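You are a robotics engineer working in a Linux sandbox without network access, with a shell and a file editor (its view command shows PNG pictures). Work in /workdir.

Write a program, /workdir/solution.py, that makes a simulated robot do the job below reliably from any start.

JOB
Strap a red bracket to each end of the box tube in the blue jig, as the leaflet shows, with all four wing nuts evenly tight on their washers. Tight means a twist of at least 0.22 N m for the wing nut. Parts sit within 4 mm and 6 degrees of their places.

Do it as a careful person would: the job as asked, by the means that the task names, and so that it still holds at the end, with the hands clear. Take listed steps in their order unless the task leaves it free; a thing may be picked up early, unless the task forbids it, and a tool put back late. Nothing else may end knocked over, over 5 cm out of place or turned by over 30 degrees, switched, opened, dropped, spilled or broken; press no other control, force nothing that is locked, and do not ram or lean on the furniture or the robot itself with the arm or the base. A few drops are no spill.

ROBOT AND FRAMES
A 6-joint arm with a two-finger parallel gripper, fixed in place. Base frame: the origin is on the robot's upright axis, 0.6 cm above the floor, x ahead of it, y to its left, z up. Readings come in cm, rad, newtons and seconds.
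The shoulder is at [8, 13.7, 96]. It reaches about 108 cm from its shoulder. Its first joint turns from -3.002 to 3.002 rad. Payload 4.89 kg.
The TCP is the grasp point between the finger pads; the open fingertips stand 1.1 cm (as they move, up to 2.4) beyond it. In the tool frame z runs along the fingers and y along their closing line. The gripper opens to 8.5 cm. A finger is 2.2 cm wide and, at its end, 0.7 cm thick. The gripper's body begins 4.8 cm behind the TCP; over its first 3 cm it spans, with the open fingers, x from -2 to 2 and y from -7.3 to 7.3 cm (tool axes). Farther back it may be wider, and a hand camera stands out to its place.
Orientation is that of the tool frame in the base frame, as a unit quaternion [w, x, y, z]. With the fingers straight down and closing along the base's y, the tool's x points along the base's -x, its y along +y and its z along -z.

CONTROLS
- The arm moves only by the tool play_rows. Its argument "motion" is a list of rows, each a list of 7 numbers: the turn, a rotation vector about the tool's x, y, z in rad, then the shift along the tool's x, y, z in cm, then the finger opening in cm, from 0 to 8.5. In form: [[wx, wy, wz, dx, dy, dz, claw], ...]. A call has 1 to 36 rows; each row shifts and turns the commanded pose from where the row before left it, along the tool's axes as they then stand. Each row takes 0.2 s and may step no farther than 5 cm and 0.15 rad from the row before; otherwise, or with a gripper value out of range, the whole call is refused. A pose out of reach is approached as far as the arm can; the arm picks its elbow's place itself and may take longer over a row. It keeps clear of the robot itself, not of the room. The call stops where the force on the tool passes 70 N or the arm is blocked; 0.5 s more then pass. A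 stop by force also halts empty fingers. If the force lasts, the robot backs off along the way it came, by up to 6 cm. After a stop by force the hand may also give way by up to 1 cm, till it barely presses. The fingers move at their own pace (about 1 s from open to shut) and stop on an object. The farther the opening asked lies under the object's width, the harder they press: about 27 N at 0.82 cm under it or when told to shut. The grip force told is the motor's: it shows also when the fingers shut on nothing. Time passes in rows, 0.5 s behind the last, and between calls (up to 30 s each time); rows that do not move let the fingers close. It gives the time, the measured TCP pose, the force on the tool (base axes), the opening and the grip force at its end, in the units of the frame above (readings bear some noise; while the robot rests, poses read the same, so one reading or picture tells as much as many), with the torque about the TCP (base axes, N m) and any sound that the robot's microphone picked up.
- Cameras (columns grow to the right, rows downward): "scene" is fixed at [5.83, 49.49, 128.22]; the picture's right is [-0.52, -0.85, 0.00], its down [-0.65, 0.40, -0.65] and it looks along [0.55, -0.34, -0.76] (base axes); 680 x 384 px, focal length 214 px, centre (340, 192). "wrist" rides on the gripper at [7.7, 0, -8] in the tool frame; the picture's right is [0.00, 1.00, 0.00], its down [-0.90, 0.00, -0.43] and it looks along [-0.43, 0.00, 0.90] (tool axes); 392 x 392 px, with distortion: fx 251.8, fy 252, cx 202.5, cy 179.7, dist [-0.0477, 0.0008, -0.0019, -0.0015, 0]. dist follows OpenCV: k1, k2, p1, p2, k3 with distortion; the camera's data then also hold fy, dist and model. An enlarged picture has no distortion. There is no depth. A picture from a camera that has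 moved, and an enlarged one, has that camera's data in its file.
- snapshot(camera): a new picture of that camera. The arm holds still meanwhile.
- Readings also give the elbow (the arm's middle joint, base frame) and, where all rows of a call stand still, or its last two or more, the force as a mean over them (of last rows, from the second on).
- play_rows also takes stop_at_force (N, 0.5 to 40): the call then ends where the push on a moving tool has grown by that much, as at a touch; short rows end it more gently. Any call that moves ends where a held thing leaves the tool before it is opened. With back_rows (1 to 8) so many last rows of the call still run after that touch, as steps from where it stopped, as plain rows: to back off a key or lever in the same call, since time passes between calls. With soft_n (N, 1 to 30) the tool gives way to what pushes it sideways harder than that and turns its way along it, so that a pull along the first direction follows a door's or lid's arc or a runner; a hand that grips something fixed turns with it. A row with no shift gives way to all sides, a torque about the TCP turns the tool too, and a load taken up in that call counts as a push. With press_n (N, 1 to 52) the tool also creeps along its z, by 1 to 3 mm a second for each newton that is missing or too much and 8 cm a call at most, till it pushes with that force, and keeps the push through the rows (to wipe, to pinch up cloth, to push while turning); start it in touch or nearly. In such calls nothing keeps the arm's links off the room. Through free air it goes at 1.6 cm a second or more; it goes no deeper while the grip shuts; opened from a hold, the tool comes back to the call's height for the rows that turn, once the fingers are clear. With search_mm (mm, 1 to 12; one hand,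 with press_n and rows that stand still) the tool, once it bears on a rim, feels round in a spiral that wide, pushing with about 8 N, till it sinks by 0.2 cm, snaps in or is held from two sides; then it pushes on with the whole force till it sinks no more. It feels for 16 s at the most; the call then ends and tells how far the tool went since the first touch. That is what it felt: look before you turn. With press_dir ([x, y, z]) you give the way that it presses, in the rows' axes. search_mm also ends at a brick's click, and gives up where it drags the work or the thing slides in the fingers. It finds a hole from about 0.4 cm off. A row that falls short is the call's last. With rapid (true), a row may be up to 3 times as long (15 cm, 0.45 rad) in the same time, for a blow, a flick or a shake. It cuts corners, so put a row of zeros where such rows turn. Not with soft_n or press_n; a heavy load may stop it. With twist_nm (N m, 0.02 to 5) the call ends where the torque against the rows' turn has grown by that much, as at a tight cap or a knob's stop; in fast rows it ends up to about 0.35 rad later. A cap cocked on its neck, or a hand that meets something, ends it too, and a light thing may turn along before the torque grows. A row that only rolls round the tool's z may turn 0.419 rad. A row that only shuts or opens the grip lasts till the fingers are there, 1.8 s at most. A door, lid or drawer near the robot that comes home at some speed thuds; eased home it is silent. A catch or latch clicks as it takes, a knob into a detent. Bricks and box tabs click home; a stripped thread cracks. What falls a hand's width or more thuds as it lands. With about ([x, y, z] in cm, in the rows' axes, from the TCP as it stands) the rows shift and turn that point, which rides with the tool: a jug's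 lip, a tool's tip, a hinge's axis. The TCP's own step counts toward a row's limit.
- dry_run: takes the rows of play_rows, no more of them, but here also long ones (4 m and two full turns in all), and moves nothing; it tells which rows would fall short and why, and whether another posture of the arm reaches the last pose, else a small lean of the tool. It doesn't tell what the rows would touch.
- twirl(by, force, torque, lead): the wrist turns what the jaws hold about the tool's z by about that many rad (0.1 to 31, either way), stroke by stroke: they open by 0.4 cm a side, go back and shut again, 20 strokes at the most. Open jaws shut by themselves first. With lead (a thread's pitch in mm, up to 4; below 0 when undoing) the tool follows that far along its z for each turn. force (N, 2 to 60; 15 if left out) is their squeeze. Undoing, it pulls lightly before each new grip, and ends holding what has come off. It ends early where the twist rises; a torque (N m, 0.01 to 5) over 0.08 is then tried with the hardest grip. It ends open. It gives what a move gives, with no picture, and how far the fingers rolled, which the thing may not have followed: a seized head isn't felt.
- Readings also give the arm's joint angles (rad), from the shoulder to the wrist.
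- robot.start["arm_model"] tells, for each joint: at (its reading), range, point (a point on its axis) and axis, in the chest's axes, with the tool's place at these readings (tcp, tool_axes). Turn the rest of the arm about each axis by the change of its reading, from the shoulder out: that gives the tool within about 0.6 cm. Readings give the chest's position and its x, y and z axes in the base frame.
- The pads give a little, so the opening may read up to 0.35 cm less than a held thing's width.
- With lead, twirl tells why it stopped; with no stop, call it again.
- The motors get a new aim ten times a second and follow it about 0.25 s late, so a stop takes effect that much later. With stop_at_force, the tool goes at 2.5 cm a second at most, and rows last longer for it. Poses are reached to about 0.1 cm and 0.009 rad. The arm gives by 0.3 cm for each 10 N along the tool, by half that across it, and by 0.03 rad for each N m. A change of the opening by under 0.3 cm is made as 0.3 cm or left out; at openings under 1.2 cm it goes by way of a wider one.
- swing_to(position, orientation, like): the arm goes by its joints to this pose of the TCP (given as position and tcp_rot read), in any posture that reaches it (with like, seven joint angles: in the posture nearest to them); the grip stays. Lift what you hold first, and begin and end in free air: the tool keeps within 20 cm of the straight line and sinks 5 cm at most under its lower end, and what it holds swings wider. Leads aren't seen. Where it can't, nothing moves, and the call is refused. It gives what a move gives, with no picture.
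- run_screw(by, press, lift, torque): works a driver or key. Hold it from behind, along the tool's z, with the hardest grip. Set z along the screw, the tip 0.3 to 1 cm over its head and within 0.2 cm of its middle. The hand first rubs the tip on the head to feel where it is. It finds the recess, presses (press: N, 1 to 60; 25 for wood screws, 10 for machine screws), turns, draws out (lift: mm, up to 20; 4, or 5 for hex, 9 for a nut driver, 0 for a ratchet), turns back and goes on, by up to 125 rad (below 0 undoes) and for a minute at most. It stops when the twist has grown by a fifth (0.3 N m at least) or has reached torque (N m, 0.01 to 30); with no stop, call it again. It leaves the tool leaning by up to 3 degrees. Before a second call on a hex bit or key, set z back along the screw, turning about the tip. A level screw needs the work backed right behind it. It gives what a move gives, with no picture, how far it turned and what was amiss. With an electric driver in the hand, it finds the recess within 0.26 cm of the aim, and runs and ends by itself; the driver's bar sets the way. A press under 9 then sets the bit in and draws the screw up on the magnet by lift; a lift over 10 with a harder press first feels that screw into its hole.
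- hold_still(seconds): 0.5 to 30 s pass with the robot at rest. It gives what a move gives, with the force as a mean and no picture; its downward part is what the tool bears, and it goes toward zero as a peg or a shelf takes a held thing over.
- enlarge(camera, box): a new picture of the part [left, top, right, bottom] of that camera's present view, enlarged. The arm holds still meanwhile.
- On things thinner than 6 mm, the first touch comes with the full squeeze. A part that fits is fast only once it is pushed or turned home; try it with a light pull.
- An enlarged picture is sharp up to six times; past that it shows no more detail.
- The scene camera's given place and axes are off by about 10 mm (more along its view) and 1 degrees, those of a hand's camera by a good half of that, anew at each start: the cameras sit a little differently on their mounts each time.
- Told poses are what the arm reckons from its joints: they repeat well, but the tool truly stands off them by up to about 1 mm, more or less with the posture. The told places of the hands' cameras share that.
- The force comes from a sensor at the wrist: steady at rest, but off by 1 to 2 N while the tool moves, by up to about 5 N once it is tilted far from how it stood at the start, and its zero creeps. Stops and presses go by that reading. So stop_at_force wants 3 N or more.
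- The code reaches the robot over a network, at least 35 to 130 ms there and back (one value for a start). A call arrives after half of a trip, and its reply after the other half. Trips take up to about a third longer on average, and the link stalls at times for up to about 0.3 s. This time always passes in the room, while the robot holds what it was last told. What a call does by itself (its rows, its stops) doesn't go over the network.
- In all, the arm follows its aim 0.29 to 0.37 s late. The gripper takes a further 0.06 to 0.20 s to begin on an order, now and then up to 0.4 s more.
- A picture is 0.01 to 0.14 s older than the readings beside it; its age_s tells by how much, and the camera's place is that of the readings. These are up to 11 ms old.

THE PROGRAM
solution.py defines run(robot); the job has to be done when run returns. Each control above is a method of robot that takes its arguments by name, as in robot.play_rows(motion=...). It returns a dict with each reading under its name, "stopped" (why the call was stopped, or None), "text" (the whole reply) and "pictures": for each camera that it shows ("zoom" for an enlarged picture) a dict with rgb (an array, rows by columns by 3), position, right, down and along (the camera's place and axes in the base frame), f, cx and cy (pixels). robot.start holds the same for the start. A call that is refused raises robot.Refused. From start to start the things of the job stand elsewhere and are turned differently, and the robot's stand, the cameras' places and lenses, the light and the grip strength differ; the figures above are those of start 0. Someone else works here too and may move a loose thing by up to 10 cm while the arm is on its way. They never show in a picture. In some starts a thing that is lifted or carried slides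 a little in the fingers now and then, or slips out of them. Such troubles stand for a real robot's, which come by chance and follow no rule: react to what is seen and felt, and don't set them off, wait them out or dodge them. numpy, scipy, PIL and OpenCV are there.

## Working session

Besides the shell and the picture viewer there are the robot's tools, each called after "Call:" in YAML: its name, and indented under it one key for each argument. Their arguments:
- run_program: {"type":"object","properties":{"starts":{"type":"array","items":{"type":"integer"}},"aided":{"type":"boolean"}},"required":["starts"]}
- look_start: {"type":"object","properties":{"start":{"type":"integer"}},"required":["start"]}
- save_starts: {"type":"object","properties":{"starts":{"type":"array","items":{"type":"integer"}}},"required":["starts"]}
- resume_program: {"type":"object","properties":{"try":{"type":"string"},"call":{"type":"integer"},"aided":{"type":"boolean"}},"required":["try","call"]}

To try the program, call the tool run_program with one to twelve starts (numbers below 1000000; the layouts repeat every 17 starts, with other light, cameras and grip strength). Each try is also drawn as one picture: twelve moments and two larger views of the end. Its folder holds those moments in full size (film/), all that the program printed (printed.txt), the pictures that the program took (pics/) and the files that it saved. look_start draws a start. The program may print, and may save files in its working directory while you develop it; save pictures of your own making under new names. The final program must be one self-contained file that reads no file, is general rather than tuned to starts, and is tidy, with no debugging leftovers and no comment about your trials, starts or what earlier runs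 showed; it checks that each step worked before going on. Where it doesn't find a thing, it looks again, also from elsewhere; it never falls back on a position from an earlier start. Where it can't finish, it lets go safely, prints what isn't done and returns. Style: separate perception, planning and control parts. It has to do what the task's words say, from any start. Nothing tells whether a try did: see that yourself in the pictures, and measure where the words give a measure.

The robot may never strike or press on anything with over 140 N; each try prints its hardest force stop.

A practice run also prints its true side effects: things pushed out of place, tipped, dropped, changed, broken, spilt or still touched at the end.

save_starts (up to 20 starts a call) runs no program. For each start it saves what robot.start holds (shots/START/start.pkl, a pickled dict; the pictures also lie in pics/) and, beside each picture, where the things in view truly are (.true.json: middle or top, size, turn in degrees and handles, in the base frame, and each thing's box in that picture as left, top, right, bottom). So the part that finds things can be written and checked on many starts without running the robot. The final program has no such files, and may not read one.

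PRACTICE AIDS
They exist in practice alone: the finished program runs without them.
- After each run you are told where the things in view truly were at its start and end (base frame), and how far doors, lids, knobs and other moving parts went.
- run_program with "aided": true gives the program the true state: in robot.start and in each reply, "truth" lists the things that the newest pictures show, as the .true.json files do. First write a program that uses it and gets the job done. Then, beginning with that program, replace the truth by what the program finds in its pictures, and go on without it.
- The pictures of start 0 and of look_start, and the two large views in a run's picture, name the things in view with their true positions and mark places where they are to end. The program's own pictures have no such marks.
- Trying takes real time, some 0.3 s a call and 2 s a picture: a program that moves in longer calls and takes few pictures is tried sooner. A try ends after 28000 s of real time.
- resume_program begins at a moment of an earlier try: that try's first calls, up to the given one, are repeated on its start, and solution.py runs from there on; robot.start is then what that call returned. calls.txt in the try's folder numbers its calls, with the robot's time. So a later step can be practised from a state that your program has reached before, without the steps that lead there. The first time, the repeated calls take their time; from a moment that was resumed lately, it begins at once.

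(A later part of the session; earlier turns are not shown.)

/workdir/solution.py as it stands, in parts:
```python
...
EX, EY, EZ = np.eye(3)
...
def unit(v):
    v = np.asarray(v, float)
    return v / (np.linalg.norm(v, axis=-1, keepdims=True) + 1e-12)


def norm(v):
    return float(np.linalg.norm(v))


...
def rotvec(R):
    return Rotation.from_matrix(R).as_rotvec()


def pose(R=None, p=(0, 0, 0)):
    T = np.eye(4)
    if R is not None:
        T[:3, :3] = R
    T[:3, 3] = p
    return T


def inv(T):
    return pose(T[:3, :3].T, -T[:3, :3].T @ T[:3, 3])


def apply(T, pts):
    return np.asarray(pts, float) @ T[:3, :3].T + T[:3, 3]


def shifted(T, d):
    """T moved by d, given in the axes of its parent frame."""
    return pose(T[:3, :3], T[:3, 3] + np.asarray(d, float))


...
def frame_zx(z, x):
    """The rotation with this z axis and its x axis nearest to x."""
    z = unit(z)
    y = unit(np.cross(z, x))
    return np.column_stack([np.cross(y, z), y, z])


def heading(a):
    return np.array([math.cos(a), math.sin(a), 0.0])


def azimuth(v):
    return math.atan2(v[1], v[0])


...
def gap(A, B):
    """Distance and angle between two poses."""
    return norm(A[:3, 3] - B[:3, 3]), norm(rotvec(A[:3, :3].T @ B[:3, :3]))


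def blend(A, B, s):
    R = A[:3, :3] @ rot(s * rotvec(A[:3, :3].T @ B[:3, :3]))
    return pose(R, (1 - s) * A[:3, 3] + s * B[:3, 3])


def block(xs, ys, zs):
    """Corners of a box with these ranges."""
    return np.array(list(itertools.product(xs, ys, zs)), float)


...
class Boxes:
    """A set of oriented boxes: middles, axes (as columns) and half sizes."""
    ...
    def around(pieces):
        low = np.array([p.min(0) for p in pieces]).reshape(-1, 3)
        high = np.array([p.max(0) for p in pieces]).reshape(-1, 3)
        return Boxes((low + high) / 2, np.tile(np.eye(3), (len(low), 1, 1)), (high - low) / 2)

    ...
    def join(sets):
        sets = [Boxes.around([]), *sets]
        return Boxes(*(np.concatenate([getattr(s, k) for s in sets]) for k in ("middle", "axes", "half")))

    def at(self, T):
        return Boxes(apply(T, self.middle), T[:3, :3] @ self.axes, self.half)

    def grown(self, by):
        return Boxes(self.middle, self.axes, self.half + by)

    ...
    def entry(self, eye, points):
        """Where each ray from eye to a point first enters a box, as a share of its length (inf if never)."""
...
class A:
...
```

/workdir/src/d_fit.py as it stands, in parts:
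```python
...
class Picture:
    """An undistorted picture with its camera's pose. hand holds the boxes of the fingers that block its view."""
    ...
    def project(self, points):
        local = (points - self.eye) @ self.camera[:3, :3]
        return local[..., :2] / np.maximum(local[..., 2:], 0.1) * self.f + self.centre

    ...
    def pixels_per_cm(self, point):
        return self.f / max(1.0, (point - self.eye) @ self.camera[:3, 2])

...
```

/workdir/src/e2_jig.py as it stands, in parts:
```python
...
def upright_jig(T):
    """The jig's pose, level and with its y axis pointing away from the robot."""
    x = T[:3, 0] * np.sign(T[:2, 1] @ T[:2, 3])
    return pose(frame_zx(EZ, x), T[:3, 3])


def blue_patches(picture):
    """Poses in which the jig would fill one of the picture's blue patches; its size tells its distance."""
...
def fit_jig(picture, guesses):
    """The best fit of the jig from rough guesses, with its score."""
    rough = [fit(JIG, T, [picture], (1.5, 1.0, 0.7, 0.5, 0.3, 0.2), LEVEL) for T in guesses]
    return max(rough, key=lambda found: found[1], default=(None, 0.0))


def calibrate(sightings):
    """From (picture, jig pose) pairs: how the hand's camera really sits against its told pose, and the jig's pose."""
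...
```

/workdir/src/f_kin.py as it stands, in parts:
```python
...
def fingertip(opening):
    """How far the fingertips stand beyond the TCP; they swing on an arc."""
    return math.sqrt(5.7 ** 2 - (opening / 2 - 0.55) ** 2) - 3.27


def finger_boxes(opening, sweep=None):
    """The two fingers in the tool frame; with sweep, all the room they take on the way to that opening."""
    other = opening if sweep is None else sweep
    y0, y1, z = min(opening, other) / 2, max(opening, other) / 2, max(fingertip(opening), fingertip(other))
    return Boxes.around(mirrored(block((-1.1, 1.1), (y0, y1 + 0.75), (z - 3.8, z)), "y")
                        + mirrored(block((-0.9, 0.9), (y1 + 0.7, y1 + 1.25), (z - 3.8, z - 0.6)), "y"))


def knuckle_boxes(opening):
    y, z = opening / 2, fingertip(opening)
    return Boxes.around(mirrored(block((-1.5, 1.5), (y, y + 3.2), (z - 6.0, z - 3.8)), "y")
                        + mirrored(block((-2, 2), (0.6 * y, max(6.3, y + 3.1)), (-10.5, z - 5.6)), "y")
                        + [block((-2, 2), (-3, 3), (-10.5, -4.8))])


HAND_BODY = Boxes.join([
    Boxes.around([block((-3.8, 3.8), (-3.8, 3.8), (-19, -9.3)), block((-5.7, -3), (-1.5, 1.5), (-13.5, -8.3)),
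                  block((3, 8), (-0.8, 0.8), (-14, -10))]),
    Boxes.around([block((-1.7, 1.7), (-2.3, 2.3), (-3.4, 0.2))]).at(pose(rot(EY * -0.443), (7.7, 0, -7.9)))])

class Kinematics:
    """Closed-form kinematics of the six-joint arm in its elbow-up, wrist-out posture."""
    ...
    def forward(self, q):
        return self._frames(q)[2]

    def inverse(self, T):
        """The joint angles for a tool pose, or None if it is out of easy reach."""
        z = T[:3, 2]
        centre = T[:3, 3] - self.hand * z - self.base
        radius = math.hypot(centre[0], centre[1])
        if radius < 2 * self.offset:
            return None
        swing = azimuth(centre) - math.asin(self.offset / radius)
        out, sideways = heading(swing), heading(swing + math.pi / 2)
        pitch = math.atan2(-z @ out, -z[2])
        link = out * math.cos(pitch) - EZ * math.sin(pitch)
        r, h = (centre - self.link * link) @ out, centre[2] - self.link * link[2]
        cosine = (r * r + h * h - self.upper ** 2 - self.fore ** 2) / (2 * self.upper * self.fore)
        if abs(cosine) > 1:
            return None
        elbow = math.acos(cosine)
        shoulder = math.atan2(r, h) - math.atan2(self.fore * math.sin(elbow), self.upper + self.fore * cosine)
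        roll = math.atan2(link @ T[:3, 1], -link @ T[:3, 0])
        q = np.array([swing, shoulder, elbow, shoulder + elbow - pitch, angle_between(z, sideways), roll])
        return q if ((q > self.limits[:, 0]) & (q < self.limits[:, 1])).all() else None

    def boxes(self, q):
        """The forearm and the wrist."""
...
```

```bash
cd /workdir
cat > src/g1_route.py <<'E'
def eased(steps):
    """Shares of the way, row by row, for a move that is so many full steps long."""
    count = math.ceil(steps + 1.0) if steps > 0.3 else 1
    k = np.arange(count)
    speed = np.minimum(1, (np.minimum(k, k[::-1]) + 1) / 2)
    return np.cumsum(speed) / speed.sum()


class Space:
    """The free room for the arm, with its fingers at some opening and perhaps a load (boxes in the tool frame)."""

    def __init__(self, kinematics, obstacles, opening, load=None):
        self.kin, self.obstacles = kinematics, obstacles
        self.front = Boxes.join([finger_boxes(opening), knuckle_boxes(opening).grown(0.15), HAND_BODY.grown(0.4)]
                                + ([] if load is None else [load]))

    def clearance(self, T, most=2.0):
        """The least gap to the obstacles with the tool at T, or -inf if T is out of reach."""
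        q = self.kin.inverse(T)
        if q is None:
            return -math.inf
        return Boxes.join([self.front.at(T), self.kin.boxes(q).grown(0.8)]).clearance(self.obstacles, most)

    def leg(self, A, B, step):
        """Poses from A to B: straight for the TCP, while the wrist turns the way its joints allow."""
        qa, qb = self.kin.inverse(A, strict=False), self.kin.inverse(B, strict=False)
        if qa is None or qb is None:
            return None

        def along(s):
            return pose(self.kin.forward(qa + s * (qb - qa))[:3, :3], (1 - s) * A[:3, 3] + s * B[:3, 3])

        marks = [along(s)[:3, :3] for s in np.linspace(0, 1, 7)]
        turn = 6 * max(norm(rotvec(a.T @ b) * (1, 1, 0.5)) for a, b in itertools.pairwise(marks))
        return [along(s) for s in eased(max(gap(A, B)[0] / step, turn / (0.032 * step)))]

    def route(self, A, B, step=4.5):
        """Poses along a clear way from A to B, or None."""
        ends = [(T, max(-1.0, self.clearance(T)) - 0.1) for T in (A, B)]

        def clear(T):
            needed = min(1.5, *(room + 0.15 * gap(T, end)[0] for end, room in ends))
            return self.clearance(T) >= needed or gap(T, A)[0] < 0.5

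        def raised(T, level, inward):
            return shifted(T, EZ * max(0.0, level - T[2, 3]) - inward * unit((T[:3, 3] - self.kin.base) * (1, 1, 0)))

        top = max(A[2, 3], B[2, 3])
        ways = [[]] + [[raised(A, top + up, a), raised(B, top + up, b)] for up in (0, 4, 9, 16, 26)
                       for a, b in ((0, 0), (3, 3), (0, 12), (12, 0), (12, 12), (25, 25))]
        for way in ways:
            poses = []
            for a, b in itertools.pairwise([A, *way, B]):
                leg = self.leg(a, b, step) if max(gap(a, b)) > 1e-3 else []
                if leg is None or not all(map(clear, leg[::-1])):
                    break
                poses += leg
            else:
                if all(clear(blend(a, b, 0.5)) for a, b in itertools.pairwise([A, *poses])):
                    return poses or [B]
        return None

    def viewpoints(self, mount, target, distances, elevations, azimuths, start):
        """Clear tool poses that aim the camera at the target, those nearest to start first."""
        q0, found = self.kin.inverse(start, strict=False), []
        for rank, (distance, elevation) in enumerate(itertools.product(distances, elevations)):
            for turn in azimuths:
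                way = heading(turn) * math.cos(elevation) - EZ * math.sin(elevation)
                T = pose(frame_zx(way, np.cross(EZ, heading(turn))), target - distance * way) @ inv(mount)
                if self.clearance(T) > 1.5:
                    found.append((0.5 * rank + np.abs(self.kin.inverse(T) - q0) @ (1, 1, 1, 1, 1, 0.5), T))
        return [T for _, T in sorted(found, key=lambda entry: entry[0])]


E
python3 - <<'E'
p='src/f_kin.py';s=open(p).read()
s=s.replace("def inverse(self, T):","def inverse(self, T, strict=True):").replace("return q if ((q > self.limits[:, 0]) & (q < self.limits[:, 1])).all() else None","return q if not strict or ((q > self.limits[:, 0]) & (q < self.limits[:, 1])).all() else None")
s=s.replace("or None if it is out of easy reach.","or None if it is out of reach (strict: or near a joint's limit).")
s=s.replace("(-19, -9.3)","(-19, -8.6)").replace("(-13.5, -8.3)","(-12.3, -7.7)").replace("(-14, -10))","(-12.5, -9))").replace("block((-1.7, 1.7), (-2.3, 2.3), (-3.4, 0.2))","block((-1.7, 1.7), (-2.2, 2.2), (-3.0, 0.5))")
open(p,'w').write(s)
E
cat > src/h_arm.py <<'E'
# ======================================================================
# Control: the arm and the hand's camera
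# ======================================================================

class Setback(Exception):
    """A step did not work out; it may be tried anew."""


class Arm:
    """Moves the tool to poses given in the base frame, and keeps the latest readings."""

    def __init__(self, robot):
        self.robot = robot
        self.kin = Kinematics(robot.start)
        self._take(robot.start)
        self.aim, self.claw = self.pose, self.opening

    def _take(self, reply):
        w, x, y, z = reply["tcp_rot"]
        self.pose = pose(Rotation.from_quat([x, y, z, w]).as_matrix(), reply["position"])
        self.force, self.torque = np.array(reply["wrist_force"], float), np.array(reply["torque"], float)
        self.opening, self.squeeze = reply["opening"], reply["finger_force"]
        self.stopped, self.text = reply["stopped"], reply["text"]
        self.reply = reply  # DEV

    def play(self, poses, **options):
        """Leads the tool through the poses, a row each. Gives why it stopped early, or None."""
        for first in range(0, len(poses), 36):
            part = [self.aim, *poses[first:first + 36]]
            steps = [inv(a) @ b for a, b in itertools.pairwise(part)]
            rows = np.array([[*rotvec(D[:3, :3]), *D[:3, 3], np.clip(self.claw, 0, 8.5)] for D in steps])
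            rapid = not options and np.linalg.norm(rows[:, :3], axis=1).max() > 0.148
            self._take(self.robot.play_rows(motion=rows.round(6).tolist(), **({"rapid": True} if rapid else options)))
            shift, turn = gap(part[-1], self.pose)
            strayed = self.stopped or "press_n" in options or shift > 0.3 or turn > 0.03
            self.aim = self.pose if strayed else blend(part[-1], self.pose, 0.3)
            if self.stopped:
                break
        return self.stopped

    def follow(self, poses):
        """Goes along a route that should be free."""
        if self.play(poses) or gap(self.pose, poses[-1])[0] > 1.5:
            raise Setback(f"a move was cut short ({self.stopped})")

    def line(self, T, step=2.5, **options):
        shift, turn = gap(self.aim, T)
        return self.play([blend(self.aim, T, s) for s in eased(max(shift / step, turn / 0.1))], **options)

    def settle(self, T, within=0.03, point=(0, 0, 2.4)):
        """Brings a point of the tool over its place more exactly than a single move does."""
        for attempt in range(8):
            miss = apply(T, point) - apply(self.pose, point)
            if norm(miss[:2]) < within and abs(miss[2]) < 0.3 and gap(T, self.pose)[1] < 0.015:
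                break
            lift = 0.2 * (attempt % 2)
            self.line(shifted(T, EZ * lift))

    def grip(self, opening):
        self.claw = opening
        self.play([self.aim] * 2)

    def rest(self, seconds=0.5):
        self._take(self.robot.hold_still(seconds=seconds))


class Eye:
    """The camera on the hand."""

    def __init__(self, arm):
        self.arm = arm
        shot = arm.robot.snapshot(camera="wrist")["pictures"]["wrist"]
        self.whole = Picture(shot)
        self.told_mount = inv(arm.pose) @ self.whole.told
        self.correction = np.eye(4)

    @property
    def mount(self):
        return self.told_mount @ self.correction

    def take(self, middle=None, half=185.0):
        """A picture of the square around a pixel of the whole view."""
        half = float(np.clip(half, 33, 185))
        u, v = np.clip(self.whole.size / 2 if middle is None else middle, half, self.whole.size - half).tolist()
        box = [int(u - half), int(v - half), int(u + half), int(v + half)]
        picture = Picture(self.arm.robot.enlarge(camera="wrist", box=box)["pictures"]["zoom"], self.correction)
        picture.tool = picture.told @ inv(self.told_mount)
        opening = self.arm.opening
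        picture.hand = Boxes.join([finger_boxes(opening).grown(0.08), knuckle_boxes(opening).grown(0.1)]).at(picture.tool)
        DEV_picture(picture, self)  # DEV
        return picture

    def frame(self, points, border=1.0):
        """A picture that just holds these points with a border (cm) around them."""
        self.whole.camera = self.arm.pose @ self.mount
        uv = np.clip(self.whole.project(points), 0, self.whole.size)
        half = np.ptp(uv, axis=0).max() / 2 + border * self.whole.pixels_per_cm(points.mean(0))
        return self.take((uv.min(0) + uv.max(0)) / 2, half)


E
cat > dev/devhooks.py <<'E'
import pickle,time,traceback
DEVLOG={'pics':[],'events':[]}
np.set_printoptions(precision=3,suppress=True,linewidth=170)
DEVTXT=[]; DEVT0=time.time()
def DEV_picture(p,eye):
    p.id=len(DEVLOG['pics'])
    DEVLOG['pics'].append(dict(png=cv2.imencode('.png',p.rgb)[1],told=p.told,camera=p.camera,f=p.f,centre=p.centre,tool=p.tool,opening=eye.arm.opening,t=eye.arm.reply['time_s']))
def DEV(*a):
    DEVTXT.append(f"[{len(DEVLOG['pics'])-1}|{DEVLOG.get('calls',0)}] "+' '.join(f'{x:.3f}' if isinstance(x,(float,np.floating)) else str(x) for x in a))
def DEV_event(name,**k): DEVLOG['events'].append(dict(name=name,pic=len(DEVLOG['pics'])-1,**k))
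class DEV_Robot:
    def __init__(s,r): s._r=r; s.start=r.start; s.Refused=r.Refused; DEVLOG['calls']=0; DEVLOG['truth']={}
    def __getattr__(s,n):
        def f(**k):
            r=getattr(s._r,n)(**k); DEVLOG['calls']+=1
            if 'truth' in r: DEVLOG['truth'][len(DEVLOG['pics'])]=r['truth']
            extra=[l for l in r['text'].split('\n') if l.split(':')[0] not in ('time_s','position','tcp_rot','wrist_force','torque','opening','finger_force','joint angles','elbow','chest position','chest axes','taken') and not l.startswith('joints allow') and 'times; it has' not in l]
            if extra: DEV('   >>',n,' / '.join(extra)[:400])
            return r
        return f
def DEV_run(body,robot):
    try: body(DEV_Robot(robot))
    except Exception: DEV(traceback.format_exc()); print(traceback.format_exc()[-600:])
    DEV('real',time.time()-DEVT0,'cpu',time.process_time())
    pickle.dump(DEVLOG,open('log.pkl','wb')); open('log.txt','w').write('\n'.join(DEVTXT)+'\n')

E
cat > dev/x4.py <<'E'
def body(robot):
    arm=Arm(robot); eye=Eye(arm)
    p=Picture(robot.start['pictures']['scene']); J,s=fit_jig(p,blue_patches(p)); J=upright_jig(J)
    def space():
        ob=Boxes.around([block((-150,150),(-40,80),(-20,7)),block((-30,30),(16,60),(0,15)),block((-30,30),(20,60),(0,30)),block((28,80),(-25,60),(0,22)),block((-150,150),(32,60),(0,150)),block((-90,-58),(-90,60),(0,150))]).at(J)
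        return Space(arm.kin,ob,arm.opening)
    def view(t,d,el,az):
        S=space(); y=azimuth(J[:3,1])
        for T in S.viewpoints(eye.mount,apply(J,t),d,np.radians(el),y+np.radians(az),arm.aim):
            r=S.route(arm.aim,T)
            if r: arm.follow(r+r[-1:]); return True
        DEV('no view',t,el,az)
    view((0,0,0),[36],[75],[0]); p=eye.take(); J,s=fit_jig(p,blue_patches(p)+[J]); J=upright_jig(J); sight=[]; DEV(s,J[:3,3])
    for el,az in ((65,0),(38,0),(38,80),(65,130),(95,90),(95,0),(95,-90),(65,-130),(38,-80)):
        if view((0,0,0),[23,27,32],[el,el+(65-el)*.3],[az]):
            p=eye.take(); T,s=fit(JIG,J,[p],(1.2,.8,.5,.3,.2,.1)); DEV(el,az,s,T[:3,3]); sight.append((p,T))
    eye.correction,J,rms=calibrate(sight); DEV('cal',rotvec(eye.correction[:3,:3]),eye.correction[:3,3],J[:3,3],rms)
    DEV_event('cal',J=J,D=eye.correction,mount=eye.mount)
    for x,y in ((-42,-4),(-42,14),(-18,14),(-18,-8),(4,-8),(4,14),(26,14),(26,-8)):
        if view((x,y,0),[36,42,48],[78,68,58],[0,20,-20] if x<-30 else [0]):
            eye.take(); DEV_event('wide'); eye.take((105,125),105); eye.take((290,125),105)
    view((0,24,10),[45],[35],[0]); eye.take(); DEV_event('leaf')
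    view((36,0,5),[42],[45],[-70]); eye.take(); DEV_event('rack')
    view((0,0,0),[25],[65],[0])
    for o in (8.5,3.8,1.0):
        arm.grip(o); eye.take((196,280),40+17*o); DEV_event('pads')
    DEV(arm.reply['time_s'])
def run(robot): DEV_run(body,robot)
E
cat src/*.py dev/devhooks.py dev/x4.py > solution.py
```

```text
(no output)
```

Call:
run_program:
  starts: [0,1,2]
  aided: true

```text
start 0: the program ran to its end; ended at 54 s after 62 calls; force stops 0; side effects: none; picture: runs/009_start0/film.png
truly, at the start (base frame, cm): box tube middle [35.3, 80.0, 76.4], turned -171.0 degrees; black bolt strap middle [73.2, 66.7, 73.9], turned -49.0 degrees; red angle bracket middle [47.4, 70.9, 77.2], turned -122.0 degrees; large washer middle [78.8, 36.9, 75.7], turned -138.0 degrees; black bolt strap middle [82.4, 53.2, 73.9], turned -62.0 degrees; red angle bracket middle [53.7, 66.8, 77.2], turned -122.0 degrees; large washer middle [82.6, 40.2, 75.7], turned -138.0 degrees; wing nut middle [80.6, 54.5, 74.4], turned -105.0 degrees; wing nut middle [79.9, 47.2, 74.4], turned 150.0 degrees; wing nut middle [68.5, 35.6, 74.2], turned -12.0 degrees; square picket middle [82.6, 16.1, 84.1], turned -51.0 degrees; square picket middle [86.1, 19.0, 84.1], turned -51.0 degrees; square picket middle [89.5, 21.8, 84.1], turned -51.0 degrees; peg board middle [79.0, 33.0, 74.7], turned -48.0 degrees; square picket middle [93.0, 24.7, 84.1], turned -51.0 degrees
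truly, at the end (base frame, cm): box tube middle [35.3, 80.0, 76.4], turned -171.0 degrees; black bolt strap middle [73.2, 66.7, 73.9], turned -49.0 degrees; red angle bracket middle [47.4, 70.9, 77.2], turned -122.0 degrees; large washer middle [78.8, 36.9, 75.7], turned -138.0 degrees; black bolt strap middle [82.4, 53.2, 73.9], turned -62.0 degrees; red angle bracket middle [53.7, 66.8, 77.2], turned -122.0 degrees; large washer middle [82.6, 40.2, 75.7], turned -138.0 degrees; wing nut middle [80.6, 54.5, 74.4], turned -105.0 degrees; wing nut middle [79.9, 47.2, 74.4], turned 150.0 degrees; wing nut middle [68.5, 35.6, 74.2], turned -12.0 degrees; batten board middle [50.1, 69.2, 76.1], turned -32.0 degrees; peg board middle [79.0, 33.0, 74.7], turned -48.0 degrees; leaflet middle [87.5, 68.0, 88.1], turned -50.0 degrees; square picket middle [89.5, 21.8, 84.1], turned -51.0 degrees; square picket middle [86.1, 19.0, 84.1], turned -51.0 degrees; square picket middle [93.0, 24.7, 84.1], turned -51.0 degrees

start 1: the program ran to its end; ended at 53 s after 64 calls; force stops 0; side effects: none; picture: runs/009_start1/film.png
truly, at the start (base frame, cm): box tube middle [-0.9, 70.6, 77.7], turned -116.0 degrees; black bolt strap middle [41.7, 69.9, 75.2], turned -26.0 degrees; red angle bracket middle [17.7, 74.7, 78.5], turned -150.0 degrees; large washer middle [60.1, 43.9, 77.0], turned -126.0 degrees; large washer middle [64.9, 40.4, 77.0], turned -126.0 degrees; black bolt strap middle [54.2, 62.2, 75.2], turned -20.0 degrees; red angle bracket middle [21.4, 68.2, 78.5], turned -150.0 degrees; wing nut middle [52.6, 56.6, 75.7], turned -17.0 degrees; wing nut middle [42.5, 36.2, 75.5], turned 1.0 degrees; wing nut middle [49.4, 40.5,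 75.5], turned -145.0 degrees; batten board middle [19.3, 71.9, 77.4], turned -60.0 degrees
truly, at the end (base frame, cm): box tube middle [-0.9, 70.6, 77.7], turned -116.0 degrees; black bolt strap middle [41.7, 69.9, 75.2], turned -26.0 degrees; red angle bracket middle [17.7, 74.7, 78.5], turned -150.0 degrees; large washer middle [60.1, 43.9, 77.0], turned -126.0 degrees; black bolt strap middle [54.2, 62.2, 75.2], turned -20.0 degrees; red angle bracket middle [21.4, 68.2, 78.5], turned -150.0 degrees; large washer middle [63.0, 48.0, 77.0], turned -126.0 degrees; wing nut middle [52.6, 56.6, 75.7], turned -17.0 degrees; wing nut middle [42.5, 36.2, 75.5], turned 1.0 degrees; wing nut middle [49.4, 40.5, 75.5], turned -145.0 degrees; leaflet middle [53.7, 77.4, 89.4], turned -30.0 degrees; peg board middle [61.1, 40.1, 76.0], turned -36.0 degrees; batten board middle [19.3, 71.9, 77.4], turned -60.0 degrees; square picket middle [73.3, 33.7, 85.4], turned -30.0 degrees; square picket middle [71.0, 29.8, 85.4], turned -30.0 degrees; square picket middle [75.5, 37.6, 85.4], turned -30.0 degrees

start 2: the program ran to its end; ended at 56 s after 64 calls; force stops 0; side effects: none; picture: runs/009_start2/film.png
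truly, at the start (base frame, cm): box tube middle [30.1, 75.3, 77.4], turned 145.0 degrees; black bolt strap middle [68.0, 59.4, 74.9], turned -22.0 degrees; red angle bracket middle [42.2, 61.8, 78.2], turned -139.0 degrees; large washer middle [80.1, 35.0, 76.7], turned -131.0 degrees; large washer middle [84.6, 31.1, 76.7], turned -131.0 degrees; black bolt strap middle [77.4, 50.6, 74.9], turned -43.0 degrees; red angle bracket middle [47.2, 56.1, 78.2], turned -139.0 degrees; large washer middle [83.3, 38.8, 76.7], turned -131.0 degrees; large washer middle [87.9, 34.9, 76.7], turned -131.0 degrees; wing nut middle [62.6, 24.8, 75.2], turned 169.0 degrees; wing nut middle [94.8, 38.8, 75.2], turned -168.0 degrees; wing nut middle [72.3, 19.9, 75.2], turned 2.0 degrees; wing nut middle [61.5, 33.0, 75.2], turned -9.0 degrees; batten board middle [44.3, 59.4, 77.1], turned -49.0 degrees; leaflet middle [78.0, 70.1, 89.1], turned -45.0 degrees
truly, at the end (base frame, cm): box tube middle [30.1, 75.3, 77.4], turned 145.0 degrees; black bolt strap middle [68.0, 59.4, 74.9], turned -22.0 degrees; red angle bracket middle [42.2, 61.8, 78.2], turned -139.0 degrees; large washer middle [80.1, 35.0, 76.7], turned -131.0 degrees; black bolt strap middle [77.4, 50.6, 74.9], turned -43.0 degrees; red angle bracket middle [47.2, 56.1, 78.2], turned -139.0 degrees; large washer middle [83.3, 38.8, 76.7], turned -131.0 degrees; wing nut middle [62.6, 24.8, 75.2], turned 169.0 degrees; wing nut middle [94.8, 38.8, 75.2], turned -168.0 degrees; wing nut middle [72.3, 19.9, 75.2], turned 2.0 degrees; wing nut middle [61.5, 33.0, 75.2], turned -9.0 degrees; batten board middle [44.3, 59.4, 77.1], turned -49.0 degrees; peg board middle [80.7, 31.1, 75.7], turned -41.0 degrees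; leaflet middle [78.0, 70.1, 89.1], turned -45.0 degrees; square picket middle [88.7, 19.0, 85.1], turned -46.0 degrees; square picket middle [85.4, 15.9, 85.1], turned -46.0 degrees
```

```bash
cd /workdir; ls runs; cat runs/*_start1/log.txt; tail -n3 runs/*_start[02]/log.txt
```

```text
002_start1
003_start3
004_start3
005_start3
006_start13
008_start3
009_start0
009_start1
009_start2
[0|3] 0.671 [40.115 54.176 75.204]
[1|5] 65 0 0.692 [40.194 54.185 75.275]
[2|7] 38 0 0.683 [40.244 54.232 75.333]
[3|9] 38 80 0.700 [39.961 53.788 75.387]
[4|11] 65 130 0.731 [40.239 53.51  75.258]
[5|13] 95 90 0.718 [40.145 53.673 75.162]
[6|15] 95 0 0.746 [40.222 54.121 75.192]
[7|17] 95 -90 0.715 [40.628 54.087 75.179]
[8|19] 65 -130 0.706 [40.758 53.77  75.259]
[9|21] 38 -80 0.695 [40.747 54.044 75.282]
[9|21] cal [-0.005 -0.002  0.001] [-0.264 -0.238 -0.225] [40.382 53.863 75.405] 0.496
[35|59]    >> play_rows mean force: [0.11, -0.14, -0.33]
[36|61]    >> play_rows mean force: [0.15, -0.14, -0.34]
[37|63]    >> play_rows mean force: [0.15, -0.1, -0.31]
[38|64] 52.900
[38|64] real 34.280 cpu 1.755
==> runs/009_start0/log.txt <==
[36|61]    >> play_rows mean force: [0.77, -0.13, 0.38]
[37|62] 54.200
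[37|62] real 33.217 cpu 1.685

==> runs/009_start2/log.txt <==
[37|63]    >> play_rows mean force: [-0.07, 0.13, -0.08]
[38|64] 55.500
[38|64] real 33.768 cpu 1.778
```

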